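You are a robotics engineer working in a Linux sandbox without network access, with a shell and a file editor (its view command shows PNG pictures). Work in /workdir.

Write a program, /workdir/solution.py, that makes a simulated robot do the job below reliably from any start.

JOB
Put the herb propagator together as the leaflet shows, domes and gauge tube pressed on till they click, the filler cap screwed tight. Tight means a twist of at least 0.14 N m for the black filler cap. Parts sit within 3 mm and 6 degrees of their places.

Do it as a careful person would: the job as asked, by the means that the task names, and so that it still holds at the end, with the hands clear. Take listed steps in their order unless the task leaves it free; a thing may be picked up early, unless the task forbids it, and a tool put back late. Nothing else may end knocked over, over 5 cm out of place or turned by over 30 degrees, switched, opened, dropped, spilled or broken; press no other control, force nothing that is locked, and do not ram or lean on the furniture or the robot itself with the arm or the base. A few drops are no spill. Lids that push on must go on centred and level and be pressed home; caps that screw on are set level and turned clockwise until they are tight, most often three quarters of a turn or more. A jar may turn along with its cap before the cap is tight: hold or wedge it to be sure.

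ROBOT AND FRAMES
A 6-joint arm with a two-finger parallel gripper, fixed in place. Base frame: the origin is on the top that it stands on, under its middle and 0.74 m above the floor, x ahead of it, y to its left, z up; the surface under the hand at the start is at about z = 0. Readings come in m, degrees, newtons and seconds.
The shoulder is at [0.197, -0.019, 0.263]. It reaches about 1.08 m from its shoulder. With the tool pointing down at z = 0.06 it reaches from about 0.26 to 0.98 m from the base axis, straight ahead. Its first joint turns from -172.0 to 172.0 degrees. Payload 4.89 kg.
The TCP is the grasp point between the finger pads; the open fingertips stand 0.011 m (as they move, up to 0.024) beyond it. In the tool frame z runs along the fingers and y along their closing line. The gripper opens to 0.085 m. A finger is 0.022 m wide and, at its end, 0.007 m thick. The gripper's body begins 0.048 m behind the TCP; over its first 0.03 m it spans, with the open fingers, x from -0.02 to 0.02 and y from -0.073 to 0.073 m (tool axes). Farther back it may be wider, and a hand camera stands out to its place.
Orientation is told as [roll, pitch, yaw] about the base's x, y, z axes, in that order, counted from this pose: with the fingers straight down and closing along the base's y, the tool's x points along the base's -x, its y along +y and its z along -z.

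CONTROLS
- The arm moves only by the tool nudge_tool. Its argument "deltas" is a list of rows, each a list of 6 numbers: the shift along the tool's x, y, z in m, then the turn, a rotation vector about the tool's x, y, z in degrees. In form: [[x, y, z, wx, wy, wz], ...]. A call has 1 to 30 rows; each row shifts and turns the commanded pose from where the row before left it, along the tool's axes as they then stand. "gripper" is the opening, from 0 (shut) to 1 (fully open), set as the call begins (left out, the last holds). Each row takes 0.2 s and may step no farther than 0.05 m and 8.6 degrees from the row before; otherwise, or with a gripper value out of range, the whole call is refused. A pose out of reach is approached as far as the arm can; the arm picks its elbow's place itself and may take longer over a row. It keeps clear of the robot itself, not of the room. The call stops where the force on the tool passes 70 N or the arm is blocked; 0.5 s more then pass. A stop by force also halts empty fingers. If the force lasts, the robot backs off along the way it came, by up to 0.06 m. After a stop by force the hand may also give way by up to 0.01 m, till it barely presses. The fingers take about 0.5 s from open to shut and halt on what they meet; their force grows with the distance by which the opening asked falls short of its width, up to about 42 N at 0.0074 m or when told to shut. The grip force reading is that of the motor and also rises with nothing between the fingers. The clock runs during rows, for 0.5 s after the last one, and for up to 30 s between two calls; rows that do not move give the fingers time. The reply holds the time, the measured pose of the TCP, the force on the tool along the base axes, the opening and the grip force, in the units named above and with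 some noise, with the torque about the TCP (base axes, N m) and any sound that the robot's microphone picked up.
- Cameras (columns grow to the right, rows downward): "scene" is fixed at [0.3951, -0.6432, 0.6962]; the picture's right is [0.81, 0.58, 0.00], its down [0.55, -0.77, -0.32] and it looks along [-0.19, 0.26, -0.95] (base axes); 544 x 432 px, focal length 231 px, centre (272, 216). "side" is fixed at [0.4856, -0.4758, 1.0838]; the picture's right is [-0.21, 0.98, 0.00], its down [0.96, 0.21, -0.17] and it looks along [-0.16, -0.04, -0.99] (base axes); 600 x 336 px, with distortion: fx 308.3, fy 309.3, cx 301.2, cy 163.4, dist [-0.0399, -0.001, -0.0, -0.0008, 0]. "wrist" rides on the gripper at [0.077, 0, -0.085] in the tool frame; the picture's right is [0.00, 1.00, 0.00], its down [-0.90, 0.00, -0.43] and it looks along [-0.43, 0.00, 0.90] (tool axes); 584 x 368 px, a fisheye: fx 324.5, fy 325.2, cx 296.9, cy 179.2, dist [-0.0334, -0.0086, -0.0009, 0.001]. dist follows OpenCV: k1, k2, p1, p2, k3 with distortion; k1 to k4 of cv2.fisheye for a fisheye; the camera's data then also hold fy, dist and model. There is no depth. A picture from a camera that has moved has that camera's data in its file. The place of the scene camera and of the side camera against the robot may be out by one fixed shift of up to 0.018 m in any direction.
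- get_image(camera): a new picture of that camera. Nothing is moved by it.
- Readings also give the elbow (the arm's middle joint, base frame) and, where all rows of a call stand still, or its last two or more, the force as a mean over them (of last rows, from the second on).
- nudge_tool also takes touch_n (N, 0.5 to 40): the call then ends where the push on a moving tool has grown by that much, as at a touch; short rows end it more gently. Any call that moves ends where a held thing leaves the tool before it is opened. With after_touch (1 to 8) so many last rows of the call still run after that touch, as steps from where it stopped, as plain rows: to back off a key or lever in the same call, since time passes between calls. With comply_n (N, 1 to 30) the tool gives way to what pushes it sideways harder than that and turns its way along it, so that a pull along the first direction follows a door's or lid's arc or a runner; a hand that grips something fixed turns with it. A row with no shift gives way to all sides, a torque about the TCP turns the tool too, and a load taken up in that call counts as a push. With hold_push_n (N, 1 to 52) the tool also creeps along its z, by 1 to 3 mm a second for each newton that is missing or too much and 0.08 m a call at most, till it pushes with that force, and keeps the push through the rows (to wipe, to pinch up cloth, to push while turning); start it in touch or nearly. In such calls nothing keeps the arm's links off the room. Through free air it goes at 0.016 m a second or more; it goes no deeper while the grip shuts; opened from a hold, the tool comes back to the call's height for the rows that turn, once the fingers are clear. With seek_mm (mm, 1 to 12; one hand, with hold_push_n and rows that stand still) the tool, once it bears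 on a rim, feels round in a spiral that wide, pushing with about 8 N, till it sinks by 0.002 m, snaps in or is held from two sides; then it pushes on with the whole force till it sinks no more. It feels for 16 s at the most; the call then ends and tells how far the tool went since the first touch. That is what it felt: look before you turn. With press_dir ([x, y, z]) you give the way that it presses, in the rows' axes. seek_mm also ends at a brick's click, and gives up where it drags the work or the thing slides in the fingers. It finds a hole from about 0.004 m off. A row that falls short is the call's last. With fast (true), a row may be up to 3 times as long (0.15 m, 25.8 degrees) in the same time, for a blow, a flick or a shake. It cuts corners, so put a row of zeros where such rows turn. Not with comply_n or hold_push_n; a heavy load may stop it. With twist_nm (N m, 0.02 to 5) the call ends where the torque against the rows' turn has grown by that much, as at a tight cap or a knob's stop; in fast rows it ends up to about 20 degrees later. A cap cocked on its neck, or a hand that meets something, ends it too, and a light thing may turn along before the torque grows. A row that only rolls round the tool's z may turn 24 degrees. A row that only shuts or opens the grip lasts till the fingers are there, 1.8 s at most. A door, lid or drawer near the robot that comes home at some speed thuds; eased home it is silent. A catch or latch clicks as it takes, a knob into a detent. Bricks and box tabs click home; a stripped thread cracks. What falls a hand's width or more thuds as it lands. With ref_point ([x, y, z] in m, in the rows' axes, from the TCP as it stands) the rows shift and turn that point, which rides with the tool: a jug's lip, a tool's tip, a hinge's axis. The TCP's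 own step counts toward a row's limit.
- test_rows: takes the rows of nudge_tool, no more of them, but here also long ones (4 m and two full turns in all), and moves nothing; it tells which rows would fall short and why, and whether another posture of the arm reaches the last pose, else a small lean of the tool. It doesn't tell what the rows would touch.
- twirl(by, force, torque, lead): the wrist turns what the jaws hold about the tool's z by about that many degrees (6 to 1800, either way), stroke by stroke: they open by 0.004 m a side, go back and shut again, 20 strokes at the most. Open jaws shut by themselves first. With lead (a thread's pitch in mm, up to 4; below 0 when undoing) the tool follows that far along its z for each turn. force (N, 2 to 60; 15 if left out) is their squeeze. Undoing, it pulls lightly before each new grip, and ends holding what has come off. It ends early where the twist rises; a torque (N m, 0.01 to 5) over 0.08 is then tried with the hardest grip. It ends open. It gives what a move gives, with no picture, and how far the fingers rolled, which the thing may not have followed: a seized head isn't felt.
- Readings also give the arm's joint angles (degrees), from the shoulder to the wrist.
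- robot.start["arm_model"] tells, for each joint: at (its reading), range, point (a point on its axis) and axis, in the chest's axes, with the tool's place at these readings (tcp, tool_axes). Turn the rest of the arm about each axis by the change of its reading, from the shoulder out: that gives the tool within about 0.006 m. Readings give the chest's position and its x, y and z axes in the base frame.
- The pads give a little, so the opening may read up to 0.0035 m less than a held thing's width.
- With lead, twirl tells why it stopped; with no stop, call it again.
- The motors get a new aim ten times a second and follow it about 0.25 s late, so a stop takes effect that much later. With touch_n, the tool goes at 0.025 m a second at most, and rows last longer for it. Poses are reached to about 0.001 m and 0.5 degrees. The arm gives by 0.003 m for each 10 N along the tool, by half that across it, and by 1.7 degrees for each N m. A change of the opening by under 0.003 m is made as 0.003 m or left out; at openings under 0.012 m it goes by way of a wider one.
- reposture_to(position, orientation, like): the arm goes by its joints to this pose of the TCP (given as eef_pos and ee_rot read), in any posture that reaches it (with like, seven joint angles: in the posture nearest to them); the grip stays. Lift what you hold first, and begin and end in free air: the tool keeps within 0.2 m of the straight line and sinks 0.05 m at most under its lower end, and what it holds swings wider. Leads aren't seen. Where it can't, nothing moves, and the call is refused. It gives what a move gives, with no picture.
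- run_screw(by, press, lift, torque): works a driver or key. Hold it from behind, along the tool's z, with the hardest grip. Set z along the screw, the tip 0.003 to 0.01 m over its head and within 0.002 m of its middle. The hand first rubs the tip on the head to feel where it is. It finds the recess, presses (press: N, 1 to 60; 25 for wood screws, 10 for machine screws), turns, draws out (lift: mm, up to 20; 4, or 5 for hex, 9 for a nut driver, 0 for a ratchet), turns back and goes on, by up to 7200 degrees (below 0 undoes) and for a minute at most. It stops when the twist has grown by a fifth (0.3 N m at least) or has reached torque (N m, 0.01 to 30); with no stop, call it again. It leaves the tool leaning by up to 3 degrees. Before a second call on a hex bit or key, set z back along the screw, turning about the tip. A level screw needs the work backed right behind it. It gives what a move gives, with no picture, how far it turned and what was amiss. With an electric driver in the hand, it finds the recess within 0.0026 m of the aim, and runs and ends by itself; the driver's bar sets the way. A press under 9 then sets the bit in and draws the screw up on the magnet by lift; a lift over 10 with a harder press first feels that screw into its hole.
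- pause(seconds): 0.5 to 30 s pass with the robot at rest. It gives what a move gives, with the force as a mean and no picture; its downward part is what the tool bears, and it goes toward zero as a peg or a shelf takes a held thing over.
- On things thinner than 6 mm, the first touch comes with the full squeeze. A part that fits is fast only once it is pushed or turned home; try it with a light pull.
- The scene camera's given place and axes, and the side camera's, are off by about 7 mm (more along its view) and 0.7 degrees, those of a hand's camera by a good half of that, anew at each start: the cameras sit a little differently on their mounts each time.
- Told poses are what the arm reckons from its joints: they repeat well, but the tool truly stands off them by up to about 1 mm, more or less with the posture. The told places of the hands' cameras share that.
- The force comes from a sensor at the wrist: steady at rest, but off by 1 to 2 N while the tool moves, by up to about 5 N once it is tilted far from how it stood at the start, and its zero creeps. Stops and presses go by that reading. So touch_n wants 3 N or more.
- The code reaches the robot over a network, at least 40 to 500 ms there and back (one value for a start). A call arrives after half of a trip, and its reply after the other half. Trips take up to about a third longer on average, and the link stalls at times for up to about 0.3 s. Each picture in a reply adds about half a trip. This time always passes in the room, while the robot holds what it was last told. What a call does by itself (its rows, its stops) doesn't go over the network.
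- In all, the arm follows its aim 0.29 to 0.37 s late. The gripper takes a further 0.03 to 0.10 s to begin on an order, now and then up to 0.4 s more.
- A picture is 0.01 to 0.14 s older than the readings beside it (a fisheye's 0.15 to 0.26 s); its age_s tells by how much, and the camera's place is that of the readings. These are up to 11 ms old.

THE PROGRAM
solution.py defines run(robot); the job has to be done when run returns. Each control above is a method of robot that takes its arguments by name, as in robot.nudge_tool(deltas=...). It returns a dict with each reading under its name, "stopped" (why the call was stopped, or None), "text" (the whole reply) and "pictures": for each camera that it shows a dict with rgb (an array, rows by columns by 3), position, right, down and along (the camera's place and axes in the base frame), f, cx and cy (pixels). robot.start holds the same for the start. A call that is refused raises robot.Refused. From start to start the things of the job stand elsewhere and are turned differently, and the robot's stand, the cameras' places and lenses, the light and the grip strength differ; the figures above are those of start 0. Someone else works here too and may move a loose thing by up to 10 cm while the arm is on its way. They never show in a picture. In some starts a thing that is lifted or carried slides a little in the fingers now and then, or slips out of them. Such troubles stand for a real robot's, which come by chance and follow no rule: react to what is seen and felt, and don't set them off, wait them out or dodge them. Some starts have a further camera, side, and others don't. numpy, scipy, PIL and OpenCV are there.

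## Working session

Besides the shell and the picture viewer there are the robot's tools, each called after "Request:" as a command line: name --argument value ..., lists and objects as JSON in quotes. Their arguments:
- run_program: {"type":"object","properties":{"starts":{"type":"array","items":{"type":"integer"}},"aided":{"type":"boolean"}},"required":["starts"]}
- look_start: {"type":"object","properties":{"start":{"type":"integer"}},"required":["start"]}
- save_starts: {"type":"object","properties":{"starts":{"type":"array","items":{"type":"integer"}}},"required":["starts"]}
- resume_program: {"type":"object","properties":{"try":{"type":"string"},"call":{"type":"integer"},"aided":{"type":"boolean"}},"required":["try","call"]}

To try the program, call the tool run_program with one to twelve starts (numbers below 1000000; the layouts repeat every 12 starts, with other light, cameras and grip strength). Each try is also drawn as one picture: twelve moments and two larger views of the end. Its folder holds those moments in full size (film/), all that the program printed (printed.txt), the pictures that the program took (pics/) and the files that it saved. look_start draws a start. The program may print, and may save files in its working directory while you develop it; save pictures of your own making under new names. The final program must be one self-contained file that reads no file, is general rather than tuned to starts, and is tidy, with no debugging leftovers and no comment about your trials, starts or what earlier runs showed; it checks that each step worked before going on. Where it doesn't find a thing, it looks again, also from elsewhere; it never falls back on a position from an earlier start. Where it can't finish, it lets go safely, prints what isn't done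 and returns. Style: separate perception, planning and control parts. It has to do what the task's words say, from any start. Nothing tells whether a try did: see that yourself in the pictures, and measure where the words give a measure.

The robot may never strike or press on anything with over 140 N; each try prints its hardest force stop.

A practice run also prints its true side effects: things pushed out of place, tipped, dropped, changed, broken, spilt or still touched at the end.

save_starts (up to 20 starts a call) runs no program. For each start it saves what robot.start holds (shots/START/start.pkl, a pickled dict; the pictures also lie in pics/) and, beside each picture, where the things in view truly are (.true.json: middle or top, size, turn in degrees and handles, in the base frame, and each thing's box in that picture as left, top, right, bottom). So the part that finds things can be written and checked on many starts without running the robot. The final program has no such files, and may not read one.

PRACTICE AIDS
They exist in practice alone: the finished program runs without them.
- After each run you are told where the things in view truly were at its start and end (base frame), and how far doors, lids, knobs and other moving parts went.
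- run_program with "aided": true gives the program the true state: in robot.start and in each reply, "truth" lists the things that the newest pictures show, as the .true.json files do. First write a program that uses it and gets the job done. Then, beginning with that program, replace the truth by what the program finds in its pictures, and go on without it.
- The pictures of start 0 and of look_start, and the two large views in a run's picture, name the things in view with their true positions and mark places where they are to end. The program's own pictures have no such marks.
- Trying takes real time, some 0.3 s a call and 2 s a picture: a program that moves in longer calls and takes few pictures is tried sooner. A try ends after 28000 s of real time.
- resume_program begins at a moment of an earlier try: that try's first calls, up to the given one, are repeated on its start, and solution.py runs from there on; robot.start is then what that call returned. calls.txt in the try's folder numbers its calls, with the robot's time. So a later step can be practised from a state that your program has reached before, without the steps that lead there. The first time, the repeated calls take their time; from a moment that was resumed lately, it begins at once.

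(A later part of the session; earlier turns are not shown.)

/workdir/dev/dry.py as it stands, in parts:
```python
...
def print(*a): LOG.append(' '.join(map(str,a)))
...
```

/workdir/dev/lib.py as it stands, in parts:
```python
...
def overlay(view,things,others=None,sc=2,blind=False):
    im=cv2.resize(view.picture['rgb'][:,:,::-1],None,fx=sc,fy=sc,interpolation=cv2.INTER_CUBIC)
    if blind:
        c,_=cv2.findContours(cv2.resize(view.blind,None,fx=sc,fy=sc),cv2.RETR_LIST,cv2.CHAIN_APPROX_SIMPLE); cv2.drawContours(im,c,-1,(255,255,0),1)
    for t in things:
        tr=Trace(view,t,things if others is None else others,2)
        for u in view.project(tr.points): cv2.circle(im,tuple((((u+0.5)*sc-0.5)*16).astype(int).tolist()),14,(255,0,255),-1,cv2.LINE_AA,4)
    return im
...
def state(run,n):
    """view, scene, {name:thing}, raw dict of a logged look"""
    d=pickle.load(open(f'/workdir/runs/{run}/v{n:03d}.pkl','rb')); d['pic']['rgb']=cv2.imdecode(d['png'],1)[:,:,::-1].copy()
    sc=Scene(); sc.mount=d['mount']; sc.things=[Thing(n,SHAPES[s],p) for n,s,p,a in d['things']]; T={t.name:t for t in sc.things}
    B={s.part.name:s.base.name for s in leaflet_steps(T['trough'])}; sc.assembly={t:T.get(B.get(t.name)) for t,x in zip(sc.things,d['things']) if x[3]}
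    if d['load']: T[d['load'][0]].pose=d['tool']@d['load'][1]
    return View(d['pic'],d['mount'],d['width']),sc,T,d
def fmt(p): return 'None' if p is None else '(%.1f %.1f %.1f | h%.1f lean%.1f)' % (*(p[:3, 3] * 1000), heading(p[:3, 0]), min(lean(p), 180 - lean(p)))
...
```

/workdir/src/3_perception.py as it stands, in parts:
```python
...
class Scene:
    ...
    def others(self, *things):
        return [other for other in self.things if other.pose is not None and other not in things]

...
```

Request:
run_program --starts '[96,97,98,99,100,101,102,103,104,105,106,107]'

```text
start 96: the program ran to its end; ended at 867 s after 493 calls; force stops 0; side effects: none; picture: runs/048_start96/film.png
truly, at the start (base frame, m): green herb trough middle [0.264, -0.516, 0.035], turned 87.0 degrees; felt wick bar middle [0.228, -0.814, 0.009], turned 167.0 degrees; red float middle [0.123, -0.383, 0.034], turned 24.0 degrees; cream pot deck middle [0.116, -0.559, 0.01], turned 90.0 degrees; orange basil pot middle [0.008, -0.771, 0.033], turned 15.0 degrees; yellow thyme pot middle [0.285, -0.979, 0.033], turned 28.0 degrees; blue mint pot middle [0.461, -0.504, 0.033], turned -136.0 degrees; clear dome middle [0.194, -0.145, 0.031], turned 65.0 degrees; clear dome middle [0.454, -0.356, 0.031], turned -132.0 degrees; clear dome middle [0.261, -0.253, 0.031], turned -21.0 degrees; clear gauge tube middle [0.156, -0.321, 0.013], turned 154.0 degrees; black filler cap middle [0.319, -0.159, 0.008], turned 34.0 degrees
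truly, at the end (base frame, m): green herb trough middle [0.264, -0.516, 0.035], turned 87.0 degrees; felt wick bar middle [0.264, -0.515, 0.015], turned 87.0 degrees; red float middle [0.272, -0.38, 0.04], turned 37.0 degrees; cream pot deck middle [0.266, -0.487, 0.056], turned 88.0 degrees; orange basil pot middle [0.261, -0.588, 0.058], turned -45.0 degrees; yellow thyme pot middle [0.265, -0.516, 0.058], turned -3.0 degrees; blue mint pot middle [0.266, -0.444, 0.058], turned -160.0 degrees; clear dome middle [0.266, -0.444, 0.103], turned 33.0 degrees; clear dome middle [0.265, -0.516, 0.103], turned -150.0 degrees; clear dome middle [0.261, -0.588, 0.103], turned -24.0 degrees; clear gauge tube middle [0.27, -0.381, 0.076], turned 40.0 degrees; black filler cap middle [0.258, -0.655, 0.065], turned -161.0 degrees; herb propagator leaflet middle [-0.066, -0.505, 0.133], turned 92.0 degrees
pot deck: it slipped out of the fingers
gauge tube: it is no longer where it was
yellow pot: the arm stopped on its way (stopped in row 5: the held thing left the tool; the commanded pose is now the measured one)
blue pot: the arm stopped on its way (stopped in row 6: the held thing left the tool; the commanded pose is now the measured one)
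The propagator is put together.

start 97: the program ran to its end; ended at 859 s after 413 calls; force stops 0; side effects: none; picture: runs/048_start97/film.png
truly, at the start (base frame, m): green herb trough middle [0.569, -0.219, 0.035], turned 179.0 degrees; felt wick bar middle [0.874, -0.411, 0.009], turned -84.0 degrees; red float middle [0.247, -0.036, 0.034], turned 143.0 degrees; cream pot deck middle [0.594, -0.361, 0.01], turned -9.0 degrees; orange basil pot middle [0.736, 0.019, 0.033], turned 166.0 degrees; yellow thyme pot middle [0.583, -0.036, 0.033], turned 55.0 degrees; blue mint pot middle [0.808, -0.243, 0.033], turned -23.0 degrees; clear dome middle [0.303, -0.215, 0.031], turned 91.0 degrees; clear dome middle [0.204, -0.202, 0.031], turned -34.0 degrees; clear dome middle [0.176, -0.371, 0.031], turned 80.0 degrees; clear gauge tube middle [0.342, -0.333, 0.013], turned -75.0 degrees; black filler cap middle [0.328, -0.137, 0.008], turned -74.0 degrees
truly, at the end (base frame, m): green herb trough middle [0.57, -0.218, 0.035], turned 179.0 degrees; felt wick bar middle [0.569, -0.218, 0.015], turned -1.0 degrees; red float middle [0.435, -0.217, 0.04], turned -157.0 degrees; cream pot deck middle [0.542, -0.217, 0.056], turned 179.0 degrees; orange basil pot middle [0.642, -0.22, 0.058], turned 149.0 degrees; yellow thyme pot middle [0.571, -0.218, 0.058], turned 38.0 degrees; blue mint pot middle [0.499, -0.217, 0.058], turned -36.0 degrees; clear dome middle [0.642, -0.22, 0.103], turned 119.0 degrees; clear dome middle [0.571, -0.218, 0.103], turned -21.0 degrees; clear dome middle [0.499, -0.217, 0.103], turned 123.0 degrees; clear gauge tube middle [0.435, -0.216, 0.076], turned 90.0 degrees; black filler cap middle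 [0.71, -0.22, 0.065], turned 136.0 degrees; herb propagator leaflet middle [0.52, -0.563, 0.133], turned -180.0 degrees
The propagator is put together.

start 98: the program ran to its end; ended at 836 s after 399 calls; force stops 0; side effects: none; picture: runs/048_start98/film.png
truly, at the start (base frame, m): green herb trough middle [0.145, 0.555, 0.035], turned 88.0 degrees; felt wick bar middle [-0.041, 0.275, 0.009], turned 102.0 degrees; red float middle [0.093, 0.773, 0.034], turned 158.0 degrees; cream pot deck middle [0.006, 0.531, 0.01], turned 80.0 degrees; orange basil pot middle [0.183, 0.298, 0.033], turned 104.0 degrees; yellow thyme pot middle [0.247, 0.161, 0.033], turned -100.0 degrees; blue mint pot middle [0.314, 0.408, 0.033], turned 93.0 degrees; clear dome middle [0.012, 0.804, 0.031], turned 168.0 degrees; clear dome middle [0.248, 0.696, 0.031], turned 177.0 degrees; clear dome middle [0.3, 0.601, 0.031], turned 100.0 degrees; clear gauge tube middle [0.092, 0.945, 0.013], turned -1.0 degrees; black filler cap middle [0.277, 0.777, 0.008], turned -114.0 degrees; herb propagator leaflet middle [-0.211, 0.619, 0.133], turned 91.0 degrees
truly, at the end (base frame, m): green herb trough middle [0.144, 0.554, 0.035], turned 88.0 degrees; felt wick bar middle [0.144, 0.554, 0.015], turned 88.0 degrees; red float middle [0.149, 0.689, 0.04], turned 170.0 degrees; cream pot deck middle [0.145, 0.582, 0.056], turned 88.0 degrees; orange basil pot middle [0.142, 0.482, 0.058], turned 116.0 degrees; yellow thyme pot middle [0.143, 0.553, 0.058], turned -71.0 degrees; blue mint pot middle [0.146, 0.626, 0.058], turned 121.0 degrees; clear dome middle [0.146, 0.626, 0.103], turned 151.0 degrees; clear dome middle [0.143, 0.553, 0.103],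 turned -169.0 degrees; clear dome middle [0.142, 0.482, 0.103], turned 99.0 degrees; clear gauge tube middle [0.148, 0.688, 0.076], turned 43.0 degrees; black filler cap middle [0.139, 0.414, 0.065], turned 27.0 degrees; herb propagator leaflet middle [-0.211, 0.619, 0.133], turned 91.0 degrees
pot deck: it is no longer where it was
The propagator is put together.

start 99: the program ran to its end; ended at 865 s after 398 calls; force stops 0; side effects: none; picture: runs/048_start99/film.png
truly, at the start (base frame, m): green herb trough middle [0.394, -0.462, 0.035], turned 172.0 degrees; felt wick bar middle [0.276, -0.853, 0.009], turned -163.0 degrees; red float middle [0.342, -0.167, 0.034], turned -95.0 degrees; cream pot deck middle [0.132, -0.387, 0.01], turned -82.0 degrees; orange basil pot middle [0.154, -0.707, 0.033], turned -4.0 degrees; yellow thyme pot middle [0.376, -0.715, 0.033], turned -101.0 degrees; blue mint pot middle [0.311, -0.604, 0.033], turned 123.0 degrees; clear dome middle [0.3, -0.073, 0.031], turned 144.0 degrees; clear dome middle [0.481, -0.321, 0.031], turned -126.0 degrees; clear dome middle [0.382, -0.306, 0.031], turned 120.0 degrees; clear gauge tube middle [0.282, -0.183, 0.013], turned -6.0 degrees; black filler cap middle [0.243, -0.323, 0.008], turned 35.0 degrees
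truly, at the end (base frame, m): green herb trough middle [0.395, -0.462, 0.035], turned 172.0 degrees; felt wick bar middle [0.395, -0.461, 0.015], turned -8.0 degrees; red float middle [0.261, -0.443, 0.04], turned -133.0 degrees; cream pot deck middle [0.368, -0.457, 0.056], turned 172.0 degrees; orange basil pot middle [0.468, -0.471, 0.058], turned 18.0 degrees; yellow thyme pot middle [0.396, -0.462, 0.058], turned -102.0 degrees; blue mint pot middle [0.324, -0.452, 0.058], turned 129.0 degrees; clear dome middle [0.324, -0.452, 0.103], turned 90.0 degrees; clear dome middle [0.396, -0.462, 0.103], turned -150.0 degrees; clear dome middle [0.468, -0.471, 0.103], turned 111.0 degrees; clear gauge tube middle [0.262, -0.442, 0.076], turned 113.0 degrees; black filler cap middle [0.533, -0.481, 0.065], turned -126.0 degrees; herb propagator leaflet middle [-0.064, -0.47, 0.133], turned 90.0 degrees
The propagator is put together.

start 100: the program ran to its end; ended at 697 s after 384 calls; force stops 0; side effects: none; picture: runs/048_start100/film.png
truly, at the start (base frame, m): green herb trough middle [0.551, -0.138, 0.035], turned -179.0 degrees; felt wick bar middle [0.86, -0.349, 0.009], turned 143.0 degrees; red float middle [0.282, -0.131, 0.034], turned -116.0 degrees; cream pot deck middle [0.52, -0.258, 0.01], turned 179.0 degrees; orange basil pot middle [0.787, -0.178, 0.033], turned 57.0 degrees; yellow thyme pot middle [0.934, -0.074, 0.033], turned -123.0 degrees; blue mint pot middle [0.642, 0.07, 0.033], turned -4.0 degrees; clear dome middle [0.355, 0.049, 0.031], turned -123.0 degrees; clear dome middle [0.075, -0.251, 0.031], turned 74.0 degrees; clear dome middle [0.571, -0.027, 0.031], turned -86.0 degrees; clear gauge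 tube middle [0.162, -0.142, 0.013], turned 97.0 degrees; black filler cap middle [0.229, -0.025, 0.008], turned 28.0 degrees
truly, at the end (base frame, m): green herb trough middle [0.551, -0.137, 0.035], turned -179.0 degrees; felt wick bar middle [0.552, -0.137, 0.015], turned -179.0 degrees; red float middle [0.416, -0.141, 0.04], turned -70.0 degrees; cream pot deck middle [0.524, -0.138, 0.056], turned -179.0 degrees; orange basil pot middle [0.625, -0.137, 0.058], turned 58.0 degrees; yellow thyme pot middle [0.553, -0.138, 0.058], turned -136.0 degrees; blue mint pot middle [0.481, -0.139, 0.058], turned -33.0 degrees; clear dome middle [0.553, -0.138, 0.103], turned -138.0 degrees; clear dome middle [0.481, -0.139, 0.103], turned 104.0 degrees; clear dome middle [0.625, -0.137, 0.103], turned -100.0 degrees; clear gauge tube middle [0.417, -0.14, 0.076], turned 28.0 degrees; black filler cap middle [0.691, -0.135, 0.065], turned -136.0 degrees; herb propagator leaflet middle [0.514, -0.438, 0.133], turned 175.0 degrees
The propagator is put together.

start 101: the program ran to its end; ended at 749 s after 415 calls; force stops 0; side effects: none; picture: runs/048_start101/film.png
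truly, at the start (base frame, m): green herb trough middle [0.4, -0.625, 0.035], turned 148.0 degrees; felt wick bar middle [0.058, -0.869, 0.009], turned 38.0 degrees; red float middle [0.348, -0.427, 0.034], turned -82.0 degrees; cream pot deck middle [0.127, -0.522, 0.01], turned -103.0 degrees; orange basil pot middle [0.347, -0.818, 0.033], turned -28.0 degrees; yellow thyme pot middle [0.459, -0.928, 0.033], turned 46.0 degrees; blue mint pot middle [0.247, -0.879, 0.033], turned -38.0 degrees; clear dome middle [0.146, -0.289, 0.031], turned -43.0 degrees; clear dome middle [0.446, -0.415, 0.031], turned -172.0 degrees; clear dome middle [0.429, -0.326, 0.031], turned 107.0 degrees; clear gauge tube middle [0.49, -0.135, 0.013], turned 23.0 degrees; black filler cap middle [0.237, -0.404, 0.008], turned -18.0 degrees; herb propagator leaflet middle [-0.063, -0.483, 0.133], turned 89.0 degrees
truly, at the end (base frame, m): green herb trough middle [0.4, -0.625, 0.035], turned 148.0 degrees; felt wick bar middle [0.4, -0.625, 0.015], turned 147.0 degrees; red float middle [0.286, -0.553, 0.04], turned -37.0 degrees; cream pot deck middle [0.376, -0.609, 0.056], turned 148.0 degrees; orange basil pot middle [0.46, -0.664, 0.058], turned -14.0 degrees; yellow thyme pot middle [0.399, -0.624, 0.058], turned 45.0 degrees; blue mint pot middle [0.339, -0.587, 0.058], turned -25.0 degrees; clear dome middle [0.339, -0.587, 0.103], turned -15.0 degrees; clear dome middle [0.399, -0.624, 0.103], turned 171.0 degrees; clear dome middle [0.46, -0.664, 0.103], turned 105.0 degrees; clear gauge tube middle [0.285, -0.552, 0.076], turned -79.0 degrees; black filler cap middle [0.518, -0.7, 0.065], turned -165.0 degrees; herb propagator leaflet middle [-0.063, -0.483, 0.133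], turned 89.0 degrees
The propagator is put together.

start 102: the program ran to its end; ended at 851 s after 418 calls; force stops 0; side effects: none; picture: runs/048_start102/film.png
truly, at the start (base frame, m): green herb trough middle [0.548, -0.108, 0.035], turned -152.0 degrees; felt wick bar middle [0.778, -0.499, 0.009], turned 82.0 degrees; red float middle [0.3, -0.383, 0.034], turned -127.0 degrees; cream pot deck middle [0.572, -0.34, 0.01], turned -170.0 degrees; orange basil pot middle [0.921, -0.357, 0.033], turned 12.0 degrees; yellow thyme pot middle [0.778, -0.105, 0.033], turned 14.0 degrees; blue mint pot middle [0.897, -0.206, 0.033], turned 112.0 degrees; clear dome middle [0.284, -0.104, 0.031], turned 15.0 degrees; clear dome middle [0.24, -0.297, 0.031], turned -153.0 degrees; clear dome middle [0.142, -0.276, 0.031], turned -44.0 degrees; clear gauge tube middle [0.38, -0.301, 0.013], turned 74.0 degrees; black filler cap middle [0.201, -0.122, 0.008], turned -73.0 degrees; herb propagator leaflet middle [0.52, -0.563, 0.133], turned -180.0 degrees
truly, at the end (base frame, m): green herb trough middle [0.547, -0.108, 0.035], turned -152.0 degrees; felt wick bar middle [0.547, -0.107, 0.015], turned 28.0 degrees; red float middle [0.428, -0.171, 0.04], turned -113.0 degrees; cream pot deck middle [0.523, -0.121, 0.056], turned -152.0 degrees; orange basil pot middle [0.612, -0.073, 0.058], turned 17.0 degrees; yellow thyme pot middle [0.548, -0.107, 0.058], turned -1.0 degrees; blue mint pot middle [0.485, -0.142, 0.058], turned 111.0 degrees; clear dome middle [0.612, -0.073, 0.103], turned 29.0 degrees; clear dome middle [0.548, -0.107, 0.103], turned -109.0 degrees; clear dome middle [0.485, -0.142, 0.103], turned 31.0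 degrees; clear gauge tube middle [0.429, -0.171, 0.076], turned 101.0 degrees; black filler cap middle [0.671, -0.042, 0.065], turned 137.0 degrees; herb propagator leaflet middle [0.483, -0.559, 0.133], turned -180.0 degrees
wick bar: it is no longer where it was
wick bar: it is no longer where it was
The propagator is put together.

start 103: the program ran to its end; ended at 711 s after 390 calls; force stops 0; side effects: none; picture: runs/048_start103/film.png
truly, at the start (base frame, m): green herb trough middle [0.259, -0.523, 0.035], turned 91.0 degrees; felt wick bar middle [0.053, -0.847, 0.009], turned -61.0 degrees; red float middle [0.199, -0.295, 0.034], turned -106.0 degrees; cream pot deck middle [0.139, -0.52, 0.01], turned 90.0 degrees; orange basil pot middle [0.368, -0.585, 0.033], turned 84.0 degrees; yellow thyme pot middle [0.168, -0.86, 0.033], turned 111.0 degrees; blue mint pot middle [0.418, -0.851, 0.033], turned -3.0 degrees; clear dome middle [0.292, -0.247, 0.031], turned -136.0 degrees; clear dome middle [0.184, -0.171, 0.031], turned 118.0 degrees; clear dome middle [0.436, -0.393, 0.031], turned -146.0 degrees; clear gauge tube middle [0.524, -0.407, 0.013], turned -104.0 degrees; black filler cap middle [0.109, -0.306, 0.008], turned 169.0 degrees
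truly, at the end (base frame, m): green herb trough middle [0.258, -0.523, 0.035], turned 91.0 degrees; felt wick bar middle [0.259, -0.523, 0.015], turned -89.0 degrees; red float middle [0.256, -0.387, 0.04], turned -105.0 degrees; cream pot deck middle [0.258, -0.495, 0.056], turned 91.0 degrees; orange basil pot middle [0.259, -0.597, 0.058], turned 25.0 degrees; yellow thyme pot middle [0.259, -0.525, 0.058], turned 112.0 degrees; blue mint pot middle [0.258, -0.453, 0.058], turned -17.0 degrees; clear dome middle [0.259, -0.525, 0.103], turned -151.0 degrees; clear dome middle [0.258, -0.453, 0.103], turned 74.0 degrees; clear dome middle [0.259, -0.597, 0.103], turned -175.0 degrees; clear gauge tube middle [0.256, -0.389, 0.076], turned -105.0 degrees; black filler cap middle [0.261, -0.663, 0.065], turned -8.0 degrees; herb propagator leaflet middle [-0.048, -0.51, 0.133], turned 96.0 degrees
The propagator is put together.

start 104: the program ran to its end; ended at 1002 s after 455 calls; force stops 0; side effects: none; picture: runs/048_start104/film.png
truly, at the start (base frame, m): green herb trough middle [0.215, -0.536, 0.035], turned 136.0 degrees; felt wick bar middle [0.36, -0.844, 0.009], turned 98.0 degrees; red float middle [0.198, -0.279, 0.034], turned 39.0 degrees; cream pot deck middle [0.102, -0.605, 0.01], turned 129.0 degrees; orange basil pot middle [0.415, -0.456, 0.033], turned -106.0 degrees; yellow thyme pot middle [0.415, -0.723, 0.033], turned -28.0 degrees; blue mint pot middle [0.499, -0.606, 0.033], turned 159.0 degrees; clear dome middle [-0.142, -0.274, 0.031], turned -43.0 degrees; clear dome middle [0.038, -0.346, 0.031], turned -152.0 degrees; clear dome middle [0.296, -0.39, 0.031], turned -135.0 degrees; clear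 gauge tube middle [-0.053, -0.461, 0.013], turned -92.0 degrees; black filler cap middle [-0.047, -0.316, 0.008], turned 166.0 degrees; herb propagator leaflet middle [-0.082, -0.678, 0.133], turned 132.0 degrees
truly, at the end (base frame, m): green herb trough middle [0.216, -0.535, 0.035], turned 136.0 degrees; felt wick bar middle [0.216, -0.534, 0.015], turned 137.0 degrees; red float middle [0.117, -0.441, 0.04], turned -3.0 degrees; cream pot deck middle [0.196, -0.516, 0.056], turned 136.0 degrees; orange basil pot middle [0.269, -0.587, 0.058], turned -135.0 degrees; yellow thyme pot middle [0.216, -0.536, 0.058], turned -42.0 degrees; blue mint pot middle [0.164, -0.487, 0.058], turned 130.0 degrees; clear dome middle [0.164, -0.487, 0.103], turned 3.0 degrees; clear dome middle [0.269, -0.587, 0.103], turned -147.0 degrees; clear dome middle [0.216, -0.536, 0.103], turned -148.0 degrees; clear gauge tube middle [0.119, -0.443, 0.076], turned 44.0 degrees; black filler cap middle [0.317, -0.632, 0.065], turned 75.0 degrees; herb propagator leaflet middle [-0.082, -0.678, 0.133], turned 132.0 degrees
pot deck: it is no longer where it was
The propagator is put together.

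start 105: the program ran to its end; ended at 762 s after 440 calls; force stops 0; side effects: none; picture: runs/048_start105/film.png
truly, at the start (base frame, m): green herb trough middle [0.285, -0.52, 0.035], turned 90.0 degrees; felt wick bar middle [0.048, -0.813, 0.009], turned -167.0 degrees; red float middle [0.173, -0.3, 0.034], turned -130.0 degrees; cream pot deck middle [0.163, -0.594, 0.01], turned 91.0 degrees; orange basil pot middle [0.425, -0.513, 0.033], turned 91.0 degrees; yellow thyme pot middle [0.44, -0.632, 0.033], turned -140.0 degrees; blue mint pot middle [0.288, -0.762, 0.033], turned -110.0 degrees; clear dome middle [0.424, -0.278, 0.031], turned 111.0 degrees; clear dome middle [0.143, -0.386, 0.031], turned -14.0 degrees; clear dome middle [0.403, -0.382, 0.031], turned -104.0 degrees; clear gauge tube middle [0.257, -0.06, 0.013], turned 94.0 degrees; black filler cap middle [0.303, -0.227, 0.008], turned 175.0 degrees
truly, at the end (base frame, m): green herb trough middle [0.285, -0.52, 0.035], turned 90.0 degrees; felt wick bar middle [0.285, -0.52, 0.015], turned -90.0 degrees; red float middle [0.286, -0.385, 0.04], turned -129.0 degrees; cream pot deck middle [0.285, -0.491, 0.056], turned 90.0 degrees; orange basil pot middle [0.284, -0.592, 0.058], turned 1.0 degrees; yellow thyme pot middle [0.285, -0.521, 0.058], turned -140.0 degrees; blue mint pot middle [0.286, -0.448, 0.058], turned -95.0 degrees; clear dome middle [0.285, -0.521, 0.103], turned 96.0 degrees; clear dome middle [0.284, -0.592, 0.103], turned 23.0 degrees; clear dome middle [0.286, -0.448, 0.103], turned -118.0 degrees; clear gauge tube middle [0.286, -0.385, 0.076], turned 76.0 degrees; black filler cap middle [0.284, -0.66, 0.065], turned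 -16.0 degrees; herb propagator leaflet middle [-0.064, -0.52, 0.133], turned 90.0 degrees
orange pot: it is no longer where it was
The propagator is put together.

start 106: the program ran to its end; ended at 826 s after 415 calls; force stops 0; side effects: none; picture: runs/048_start106/film.png
truly, at the start (base frame, m): green herb trough middle [0.385, -0.563, 0.035], turned 20.0 degrees; felt wick bar middle [0.153, -0.771, 0.009], turned 86.0 degrees; red float middle [0.242, -0.28, 0.034], turned -169.0 degrees; cream pot deck middle [0.142, -0.459, 0.01], turned 89.0 degrees; orange basil pot middle [0.282, -0.732, 0.033], turned 152.0 degrees; yellow thyme pot middle [0.32, -0.872, 0.033], turned 3.0 degrees; blue mint pot middle [0.409, -0.753, 0.033], turned -2.0 degrees; clear dome middle [0.198, -0.123, 0.031], turned -135.0 degrees; clear dome middle [0.436, -0.398, 0.031], turned -164.0 degrees; clear dome middle [0.412, -0.082, 0.031], turned 77.0 degrees; clear gauge tube middle [0.361, -0.288, 0.013], turned 179.0 degrees; black filler cap middle [0.287, -0.374, 0.008], turned -149.0 degrees
truly, at the end (base frame, m): green herb trough middle [0.385, -0.562, 0.035], turned 20.0 degrees; felt wick bar middle [0.385, -0.562, 0.015], turned 20.0 degrees; red float middle [0.511, -0.516, 0.04], turned -166.0 degrees; cream pot deck middle [0.411, -0.552, 0.056], turned 20.0 degrees; orange basil pot middle [0.317, -0.587, 0.058], turned 156.0 degrees; yellow thyme pot middle [0.384, -0.563, 0.058], turned 7.0 degrees; blue mint pot middle [0.452, -0.538, 0.058], turned -12.0 degrees; clear dome middle [0.452, -0.538, 0.103], turned -130.0 degrees; clear dome middle [0.317, -0.587, 0.103], turned 172.0 degrees; clear dome middle [0.384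, -0.563, 0.103], turned 36.0 degrees; clear gauge tube middle [0.511, -0.516, 0.076], turned 125.0 degrees; black filler cap middle [0.253, -0.609, 0.065], turned 18.0 degrees
filler cap: it is no longer where it was
The propagator is put together.

start 107: the program ran to its end; ended at 817 s after 395 calls; force stops 0; side effects: none; picture: runs/048_start107/film.png
truly, at the start (base frame, m): green herb trough middle [0.324, -0.514, 0.035], turned 91.0 degrees; felt wick bar middle [0.047, -0.821, 0.009], turned 180.0 degrees; red float middle [0.414, -0.26, 0.034], turned 14.0 degrees; cream pot deck middle [0.195, -0.532, 0.01], turned 97.0 degrees; orange basil pot middle [0.507, -0.641, 0.033], turned 24.0 degrees; yellow thyme pot middle [0.417, -0.827, 0.033], turned -127.0 degrees; blue mint pot middle [0.243, -0.76, 0.033], turned -128.0 degrees; clear dome middle [0.344, -0.223, 0.031], turned -3.0 degrees; clear dome middle [0.239, -0.294, 0.031], turned -88.0 degrees; clear dome middle [0.338, -0.133, 0.031], turned 143.0 degrees; clear gauge tube middle [0.178, -0.161, 0.013], turned 62.0 degrees; black filler cap middle [0.165, -0.282, 0.008], turned 48.0 degrees
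truly, at the end (base frame, m): green herb trough middle [0.323, -0.513, 0.035], turned 91.0 degrees; felt wick bar middle [0.323, -0.514, 0.015], turned -89.0 degrees; red float middle [0.322, -0.379, 0.04], turned -15.0 degrees; cream pot deck middle [0.323, -0.484, 0.056], turned 91.0 degrees; orange basil pot middle [0.325, -0.584, 0.058], turned 10.0 degrees; yellow thyme pot middle [0.323, -0.513, 0.058], turned -125.0 degrees; blue mint pot middle [0.322, -0.442, 0.058], turned -108.0 degrees; clear dome middle [0.323, -0.513, 0.103], turned -16.0 degrees; clear dome middle [0.325, -0.584, 0.103], turned -87.0 degrees; clear dome middle [0.322, -0.442, 0.103], turned 115.0 degrees; clear gauge tube middle [0.321, -0.378, 0.076], turned 79.0 degrees; black filler cap middle [0.325, -0.653, 0.065], turned -100.0 degrees; herb propagator leaflet middle [-0.06, -0.471, 0.133], turned 92.0 degrees
The propagator is put together.
```

```bash
cd /workdir && rm -rf dev/src_048 && cp -r src dev/src_048 && cat /tmp/dry0.txt | cut -c1-200; ls runs/048_start96 | head -20; cat runs/048_start96/printed.txt
```

```text
0 L0 OK 10s  
1 L1 OK 11s  via wick bar
2 L2 OK 15s  via gauge tube
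3 L3 OK 20s  via gauge tube
4 L4 OK 53s  
5 L5 OK 73s  
6 L6 OK 38s  
7 L7 OK 14s  
8 L8 OK 23s  
9 L9 OK 32s  
10 L10 OK 32s  
11 L11 OK 38s  
12 L0 OK 19s  
13 L1 OK 17s  
14 L2 OK 26s  via gauge tube
15 L3 OK 17s  via gauge tube
16 L4 OK 12s  via gauge tube
17 L5 OK 11s  via wick bar
18 L6 OK 21s  via gauge tube
19 L7 OK 26s  via gauge tube
20 L8 OK 50s  via wick bar; via gauge tube; via d-blue pot
21 L9 OK 42s  via wick bar; via gauge tube
22 L10 OK 27s  via gauge tube
23 L11 OK 22s  
24 L0 OK 22s  
25 L1 OK 31s  via gauge tube
26 L2 OK 16s  via gauge tube
27 L3 OK 17s  
28 L4 OK 13s  via gauge tube
29 L5 OK 12s  via wick bar
30 L6 OK 10s  
31 L7 OK 9s  
32 L8 OK 22s  via gauge tube; via d-blue pot
33 L9 OK 8s  
34 L10 OK 12s  via gauge tube
35 L11 OK 9s  
calls.txt
film
film.png
log.txt
pics
printed.txt
solution.py
v001.pkl
v002.pkl
v003.pkl
v004.pkl
v005.pkl
v006.pkl
v007.pkl
v008.pkl
v009.pkl
v010.pkl
v011.pkl
v012.pkl
v013.pkl
pot deck: it slipped out of the fingers
gauge tube: it is no longer where it was
yellow pot: the arm stopped on its way (stopped in row 5: the held thing left the tool; the commanded pose is now the measured one)
blue pot: the arm stopped on its way (stopped in row 6: the held thing left the tool; the commanded pose is now the measured one)
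The propagator is put together.
```

View /workdir/runs/048_start96/film.png

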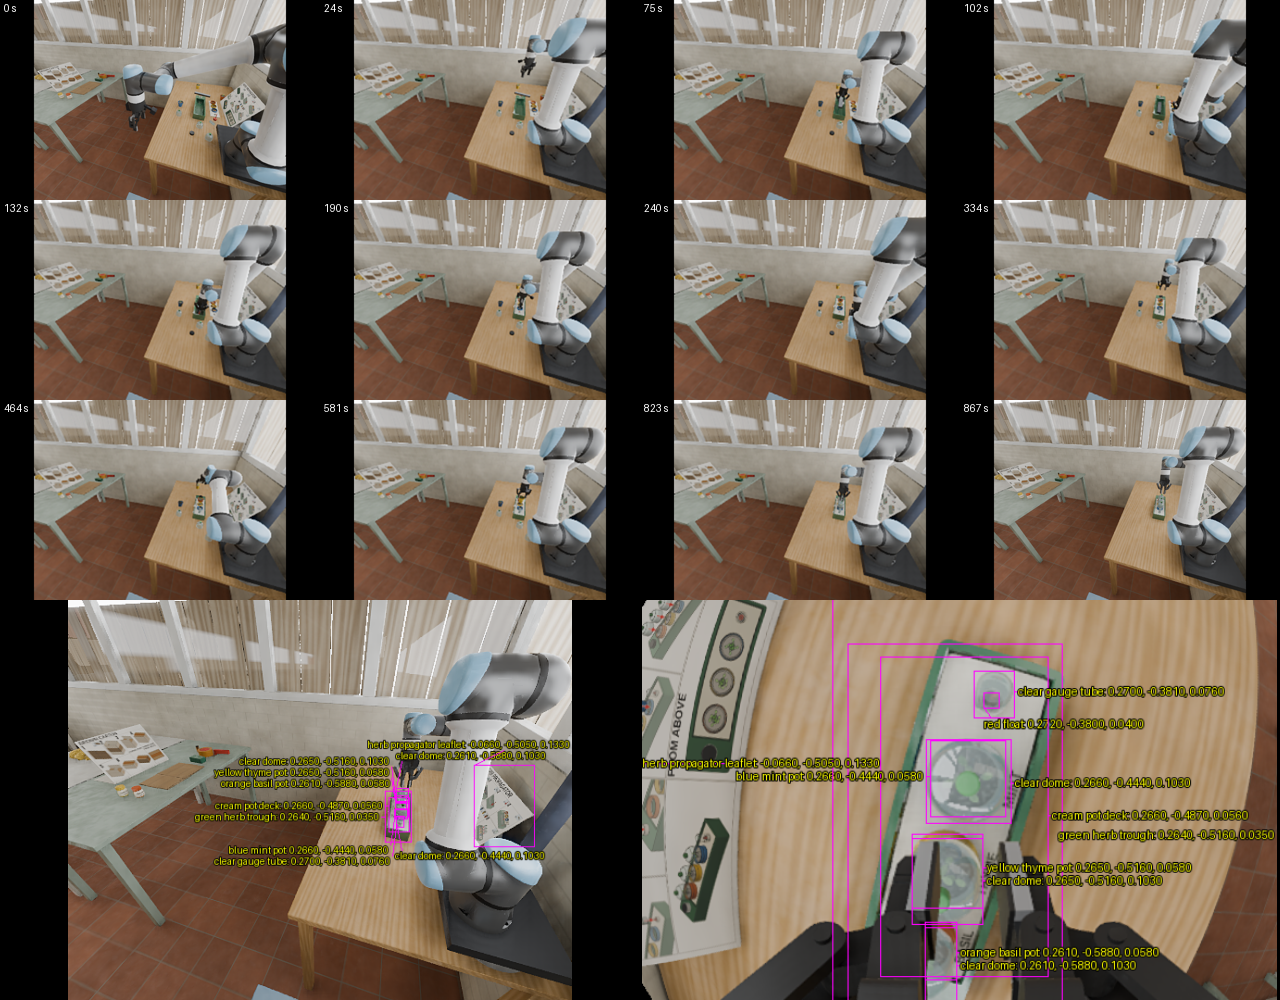

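```bash
cd /workdir && cat dev/lib.py dev/drop.py dev/d1.py dev/d2.py dev/d3.py; grep -h "^==\|!!!" runs/048_start102/log.txt | head -20; grep -h -A28 "== wick" runs/048_start102/log.txt | cut -c1-170
```

```text
import glob,pickle,json,os,time,sys
for _f in sorted(glob.glob('/workdir/src/[1-6]_*.py')): exec(compile(open(_f).read(),_f,'exec'))
np.set_printoptions(precision=4,suppress=True,linewidth=160)
PAL=np.array([[150,190,220],[255,255,255],[30,30,30],[0,150,0],[255,60,0],[0,255,255],[0,110,255],[0,0,220],[90,90,90]],np.uint8)
def loadpic(f):
    p=json.load(open(f[:-4]+'.json')); p['rgb']=cv2.imread(f)[:,:,::-1].copy(); return p
def overlay(view,things,others=None,sc=2,blind=False):
    im=cv2.resize(view.picture['rgb'][:,:,::-1],None,fx=sc,fy=sc,interpolation=cv2.INTER_CUBIC)
    if blind:
        c,_=cv2.findContours(cv2.resize(view.blind,None,fx=sc,fy=sc),cv2.RETR_LIST,cv2.CHAIN_APPROX_SIMPLE); cv2.drawContours(im,c,-1,(255,255,0),1)
    for t in things:
        tr=Trace(view,t,things if others is None else others,2)
        for u in view.project(tr.points): cv2.circle(im,tuple((((u+0.5)*sc-0.5)*16).astype(int).tolist()),14,(255,0,255),-1,cv2.LINE_AA,4)
    return im
KINDS={'green herb trough':TROUGH,'cream pot deck':DECK,'felt wick bar':WICK,'red float':FLOAT,'clear gauge tube':TUBE,'black filler cap':CAP,'clear dome':DOME,'orange basil pot':POTS[ORANGE],'yellow thyme pot':POTS[YELLOW],'blue mint pot':POTS[BLUE]}
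def truth(s):
    T={(t['name'],tuple(np.round(t['centre'],2))):t for k in range(s%12,40,12) for f in glob.glob(f'/workdir/shots/{k}/pics/*.true.json') for t in json.load(open(f))['things']}
    out=[]
    for t in T.values():
        if not any(o['name']==t['name'] and np.linalg.norm(np.subtract(o['centre'],t['centre']))<0.02 for o in out): out.append(t)
    return out
LEAF={0:(-.065,-.505,92),1:(.52,-.563,-180),2:(-.211,.619,91),3:(-.064,-.47,90),4:(.515,-.437,175),6:(.52,-.564,-180),7:(-.048,-.51,96),8:(-.082,-.678,132),9:(-.064,-.52,90),10:(-.025,-.465,89),11:(-.06,-.471,92)}
def LV(f,mount=np.eye(4)):
    d=pickle.load(open(f,'rb')); return View(d['pic'],mount,d['width'])
def miss(thing,s):
    if thing.pose is None: return None
    if thing.shape is LEAFLET:
        if s%12 not in LEAF: return 0
        return 1000*np.linalg.norm(carry(thing.pose,(-.094,0,0))[:2]-LEAF[s%12][:2])
    return 1000*min(np.linalg.norm(thing.middle[:2]-t['centre'][:2]) for t in truth(s) if KINDS.get(t['name']) is thing.shape)
SHAPES={'trough':TROUGH,'deck':DECK,'wick':WICK,'float':FLOAT,'tube':TUBE,'cap':CAP,'dome':DOME,'orange':POTS[ORANGE],'yellow':POTS[YELLOW],'blue':POTS[BLUE],'leaflet':LEAFLET,'stand':STAND[0].shape,'pole':STAND[1].shape,'wall':WALL}
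def state(run,n):
    """view, scene, {name:thing}, raw dict of a logged look"""
    d=pickle.load(open(f'/workdir/runs/{run}/v{n:03d}.pkl','rb')); d['pic']['rgb']=cv2.imdecode(d['png'],1)[:,:,::-1].copy()
    sc=Scene(); sc.mount=d['mount']; sc.things=[Thing(n,SHAPES[s],p) for n,s,p,a in d['things']]; T={t.name:t for t in sc.things}
    B={s.part.name:s.base.name for s in leaflet_steps(T['trough'])}; sc.assembly={t:T.get(B.get(t.name)) for t,x in zip(sc.things,d['things']) if x[3]}
    if d['load']: T[d['load'][0]].pose=d['tool']@d['load'][1]
    return View(d['pic'],d['mount'],d['width']),sc,T,d
def fmt(p): return 'None' if p is None else '(%.1f %.1f %.1f | h%.1f lean%.1f)' % (*(p[:3, 3] * 1000), heading(p[:3, 0]), min(lean(p), 180 - lean(p)))
def layout(l):
    P=pickle.load(open(f'/workdir/dev/lay{l}.pkl','rb')); sc=Scene(); tr=Thing('trough',TROUGH,P['trough']); steps=leaflet_steps(tr)
    sc.things+=[tr,Thing('leaflet',LEAFLET,P['leaflet']),Thing('wall',WALL,P['leaflet'])]+[s.part for s in steps]
    for s in steps: s.part.pose=P[s.part.name]
    return sc,steps

# ---- drop harness
ATTEMPTS = 6
DROP = {'job': None, 'done': set(), 'rng': None}
MODES = {0: 'lift', 1: 'seat', 2: 'mid'}
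def drop_now(job, tilt):
    arm, rng = job.arm, DROP['rng']; part = job.load.thing
    if tilt:
        c = shift(*carry(arm.pose @ job.load.in_tool, part.shape.middle)); a = rng.uniform(0, 6.28)
        to = c @ turn(tilt * np.cos(a), tilt * np.sin(a)) @ inverse(c) @ arm.aim
        if robot_gap([to], job.load.width, job.obstacles()) > 0.003: arm.move(to)
    log('  DROP', part.name, 'tilt%.0f' % tilt, fmt(arm.pose @ job.load.in_tool), 'call', DBG['calls'])
    arm.send([arm.aim] * 4, gripper=min(1, (job.load.width + 0.012) / FULL_OPENING))
    r = arm.robot.get_image(camera='scene'); DBG['calls'] += 1
    c = [t for t in r.get('truth', []) if KEY[part.shape] in t['name']]; here = carry(arm.pose @ job.load.in_tool, part.shape.middle)
    if c:
        t = min(c, key=lambda t: np.linalg.norm(here[:2] - t['centre'][:2])); log('!!! LANDED', part.name, 'off%.0f' % (1000 * np.linalg.norm(here[:2] - t['centre'][:2])), 'z%.0f' % (1000 * t['centre'][2]), 'tilt', t['tilt'])
    if arm.aim[2, 3] - fingertip(0) > (c and t['centre'][2] + t['size'][2] / 2 + .005 or 0): arm.set_fingers(0)
    raise Trouble('dropped')
@wrap(Job, 'line_up')
def _(old, self, step):
    name = step.part.name
    if DROP['rng'] is None:
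        seed = int(abs(self.arm.robot.start['eef_pos'][0]) * 1e4); DROP['rng'] = np.random.default_rng(seed)
    if name in DROP['done'] or not any(k in name for k in DROP_PARTS): return old(self, step)
    DROP['done'].add(name); rng = DROP['rng']; mode = rng.choice(DROP_MODES); small = step.part.shape not in (WICK, DECK)
    log('  MODE', mode)
    if mode == 'seat':
        self.carry_to(self.seat(step), step.clear); self.aim_at_seat(step, [])
        self.arm.move(shift(z=rng.uniform(step.near, step.clear) - self.height_over(step.goal)) @ self.arm.aim); drop_now(self, 0)
    hold = replace(self.seat(step), margin=0.0).hold(self.load.grip)
    legs = next(ways(self.arm.aim, shift(z=step.clear) @ hold[1], self.load.width, self.obstacles(), self.load)); poses = [*chain(*legs)]
    n = min(len(poses), len(legs[0]) + 1) if mode == 'lift' else rng.integers(len(legs[0]), len(poses) + 1)
    if mode == 'early':
        way = np.cumsum([separation(a, b)[0] for a, b in zip([self.arm.aim] + poses, poses)]); n = max(len(legs[0]), min(len(poses) - 3, np.searchsorted(way, rng.uniform(0.12, 0.36)) + 1))
    self.arm.follow([poses[:n]]); drop_now(self, rng.uniform(*DROP_TILT) if small else rng.uniform(0, 10))
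@wrap(Job, 'install')
def _(old, self, step):
    if step.base not in self.scene.assembly: return
    try: old(self, step)
    except Trouble as t:
        log('!!! FAILED', step.part.name); self.give_up(step)
        if step.part.shape is DECK: raise
@wrap(Job, 'find')
def _(old, self, part):
    if part.pose is None and part.name in DROP.setdefault('lost', set()): raise Trouble('lost')
    try: old(self, part)
    except Trouble: DROP['lost'] = DROP.get('lost', set()) | {part.name}; raise
DROP_PARTS, DROP_MODES, DROP_TILT = ('',), ('lift',), (0, 35)
DROP_PARTS, DROP_MODES, DROP_TILT = ('',), ('seat',), (0, 35)
DROP_PARTS, DROP_MODES, DROP_TILT = ('',), ('early',), (0, 35)
== wick bar call 25
!!! wick bar: it is no longer where it was
!!! wick bar: it is no longer where it was
== float call 109
== pot deck call 138
== gauge tube call 168
== filler cap call 196
== orange pot call 241
== yellow pot call 266
== blue pot call 292
== dome of the orange pot call 322
== dome of the yellow pot call 356
== dome of the blue pot call 387
!!! The propagator is put together.
== wick bar call 25
  look 9 (764.0 -494.4 123.9 | h-179.9 lean0.3) call 27 t61 real145
    search wick bar 0.77 (778.3 -498.4 0.0 | h83.0 lean0.0)  1.1s
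  grasp wick bar 34 (781.9 -468.6 32.4 | h83.0 lean0.0) gap9.0
  look 10 (782.1 -468.3 67.4 | h83.1 lean0.3) call 31 t72 real152
    fit wick bar 1 0.00/0.04 >0.00 0.0 0.0 -0.0 
!!! wick bar: it is no longer where it was
  look 11 (778.0 -479.7 123.8 | h89.8 lean0.3) call 35 t78 real155
    search wick bar 0.82 (775.9 -583.9 0.0 | h82.8 lean0.0)  1.2s
  look 12 (775.7 -511.6 146.7 | h89.7 lean14.3) call 38 t81 real158
    search wick bar 0.81 (774.9 -585.0 0.0 | h82.7 lean0.0)  1.3s
  grasp wick bar 58 (783.3 -518.6 30.5 | h-97.3 lean30.0) gap1.3
  look 13 (785.2 -501.4 61.3 | h-97.3 lean30.0) call 43 t98 real174
    fit wick bar 1 0.11/0.93 >0.78 -0.8 -7.2 -0.1 
!!! wick bar: it is no longer where it was
  look 14 (762.8 -551.6 119.9 | h-169.9 lean19.0) call 47 t106 real177
    search wick bar 0.42 (805.8 -583.7 0.0 | h121.7 lean0.0)  0.5s
  look 15 (704.9 -464.0 226.8 | h120.2 lean14.6) call 50 t112 real180
    search wick bar 0.68 (774.5 -590.4 0.0 | h83.0 lean0.0)  0.4s
  look 16 (779.0 -531.5 109.5 | h-161.6 lean35.4) call 53 t118 real183
    search wick bar 0.82 (773.5 -591.8 0.0 | h82.7 lean0.0)  1.3s
  grasp wick bar 76 (782.4 -522.5 28.3 | h82.7 lean45.0) gap1.5
  look 17 (785.8 -497.0 52.7 | h82.6 lean44.8) call 57 t132 real195
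    fit wick bar 1 0.00/0.71 >0.56 -0.5 -3.6 0.1 
  look 18 (782.0 -525.4 28.8 | h82.7 lean44.9) call 59 t135 real196
    fit wick bar 1 0.36/0.71 >0.56 -0.1 -1.1 0.1 
  look 19 (781.5 -527.6 27.7 | h83.0 lean45.3) call 63 t140 real199
    fit wick bar 1 0.00/0.67 >0.52 -0.3 -2.7 -0.0 
    width 34.0
```

```bash
cd /workdir && grep -h -A50 "== wick" runs/048_start102/log.txt | tail -22 | cut -c1-170; cat dev/raw.py dev/ov.py; sed -n 25,70p runs/048_start102/calls.txt | cut -c1-150
```

```text
    stop: row 3: touch by as much as was asked; the com | heard None (537.3 76.9 27.4 | h45.1 lean45.4) [1.5, 0.3, -0.3] w34.0
    bears at 0.2
  look 20 (494.6 42.0 124.4 | h59.9 lean0.1) call 73 t167 real208
    search wick bar 0.89 (490.3 30.9 0.2 | h44.8 lean0.5)  1.6s
  look 21 (498.9 46.9 124.6 | h59.9 lean0.1) call 76 t169 real212
  look 22 (473.7 40.4 124.4 | h150.0 lean0.1) call 79 t174 real214
  look 23 (480.7 14.8 124.5 | h-120.0 lean0.2) call 82 t178 real216
    search wick bar 0.83 (490.8 31.4 0.2 | h44.8 lean0.5)  1.7s
    askew wick bar 3 0.87 (490.4 31.5 0.5 | h44.9 lean1.2)  38.1s
  grasp wick bar 0 (490.5 31.0 32.6 | h-135.2 lean0.5) gap9.0
  look 24 (490.1 31.8 67.1 | h-135.3 lean0.6) call 86 t197 real264
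    fit wick bar 1 0.94 >0.94 0.2 0.2 0.0 
  look 25 (490.1 31.6 32.8 | h-135.3 lean0.6) call 88 t200 real266
    fit wick bar 1 0.96 >0.96 -0.0 0.0 0.0 
  look 26 (490.1 31.6 32.9 | h-135.3 lean0.6) call 91 t204 real268
    fit wick bar 1 0.95 >0.95 0.2 -0.2 0.4 
    width 34.0
  look 27 (546.5 -107.5 108.3 | h-152.1 lean0.1) call 94 t208 real271
    fit wick bar 1 0.95 >0.95 -0.0 0.0 -0.0 0.0 -0.0 0.0 
    fit trough 1 0.93 >0.93 0.0 -0.0 -0.0 
  look 28 (548.1 -108.4 48.7 | h-152.1 lean0.1) call 100 t218 real276
    fit wick bar 1 0.33/0.32/0.91 >0.67 0.2 0.1 -0.4 0.2 -0.4 0.1 
# raw.py run:n:name[:zoom] ... -> raw crops round the TRUE place of a thing (gamma lifted) -> dev/a.png
import sys; exec(open('/workdir/dev/lib.py').read())
tiles=[]
for a in sys.argv[1:]:
    r,n,name,*z=a.split(':'); z=float(z[0]) if z else 3; v,sc,T,d=state(r,int(n))
    c=[t['centre'] for t in d['truth'] if name in t['name']] or [t.middle for t in sc.others() if name in t.name]; c=min(c,key=lambda p:np.linalg.norm(p-d['tool'][:3,3]))
    im=cv2.resize(v.picture['rgb'][:,:,::-1],None,fx=z,fy=z,interpolation=cv2.INTER_CUBIC); im=np.uint8(255*(im/255.)**0.6)
    c=(v.project(np.array(c))*z).astype(int); x=np.clip(c[0]-170,0,im.shape[1]-340); y=np.clip(c[1]-140,0,im.shape[0]-280)
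    t=im[y:y+280,x:x+340].copy(); cv2.putText(t,a,(3,14),0,.45,(0,0,255),1); tiles.append(t)
per=min(4,len(tiles))
while len(tiles)%per: tiles.append(0*tiles[0])
cv2.imwrite('/workdir/dev/a.png',np.vstack([np.hstack(tiles[i:i+per]) for i in range(0,len(tiles),per)]))
# ov.py run n[:name,...] ... -> dev/a.png montage with overlays
import sys; exec(open('/workdir/dev/lib.py').read())
run=sys.argv[1]; ims=[]
for a in sys.argv[2:]:
    n,_,names=a.partition(':'); v,sc,T,d=state(run,int(n))
    th=[t for t in sc.others() if names and any(k in t.name for k in names.split(','))]
    im=overlay(v,th,sc.others(),sc=2 if len(sys.argv)<5 else 1)
    cv2.putText(im,n,(5,20),0,0.7,(0,0,255),2); ims.append(im)
per=1 if len(ims)<3 else 2
while len(ims)%per: ims.append(0*ims[0])
cv2.imwrite('/workdir/dev/a.png',np.vstack([np.hstack(ims[i:i+per]) for i in range(0,len(ims),per)]))
25 39.4 s get_image
26 57.3 s test_rows
27 61.4 s nudge_tool
28 61.7 s get_image
29 63.1 s test_rows
30 68.4 s nudge_tool
31 71.5 s nudge_tool
32 71.8 s get_image
33 76.5 s nudge_tool
34 76.8 s test_rows
35 78.3 s nudge_tool
36 78.5 s get_image
37 79.3 s test_rows
38 81.0 s nudge_tool
39 81.2 s get_image
40 86.2 s test_rows
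41 93.1 s nudge_tool
42 94.6 s nudge_tool
43 97.7 s nudge_tool
44 97.9 s get_image
45 102.5 s nudge_tool
46 102.8 s test_rows
47 106.1 s nudge_tool
48 106.4 s get_image
49 107.3 s test_rows
50 111.6 s nudge_tool
51 111.9 s get_image
52 112.8 s test_rows
53 118.3 s nudge_tool
54 118.7 s get_image
55 123.5 s test_rows
56 129.0 s nudge_tool
57 132.1 s nudge_tool
58 132.3 s get_image
59 135.3 s nudge_tool
60 135.6 s get_image
61 137.2 s nudge_tool
62 138.7 s nudge_tool
63 140.4 s nudge_tool
64 140.7 s get_image
65 141.2 s test_rows
66 148.1 s nudge_tool
67 151.4 s nudge_tool
68 158.3 s nudge_tool
69 159.8 s nudge_tool
70 161.4 s nudge_tool
```

```bash
cd /workdir && python3 - <<'E'
exec(open('/workdir/dev/lib.py').read())
ims=[]
for n in (9,10,11,12,13,14,15,16,17):
    v,sc,T,d=state('048_start102',n)
    im=overlay(v,[T['leaflet'],T['wick bar']],sc.others(),sc=1); cv2.putText(im,str(n),(5,20),0,0.7,(0,0,255),2); ims.append(im)
cv2.imwrite('dev/a.png',np.vstack([np.hstack(ims[i:i+3]) for i in (0,3,6)]))
print(fmt(T['leaflet'].pose))
E
```

```text
(517.8 -462.6 0.0 | h90.0 lean0.0)
```

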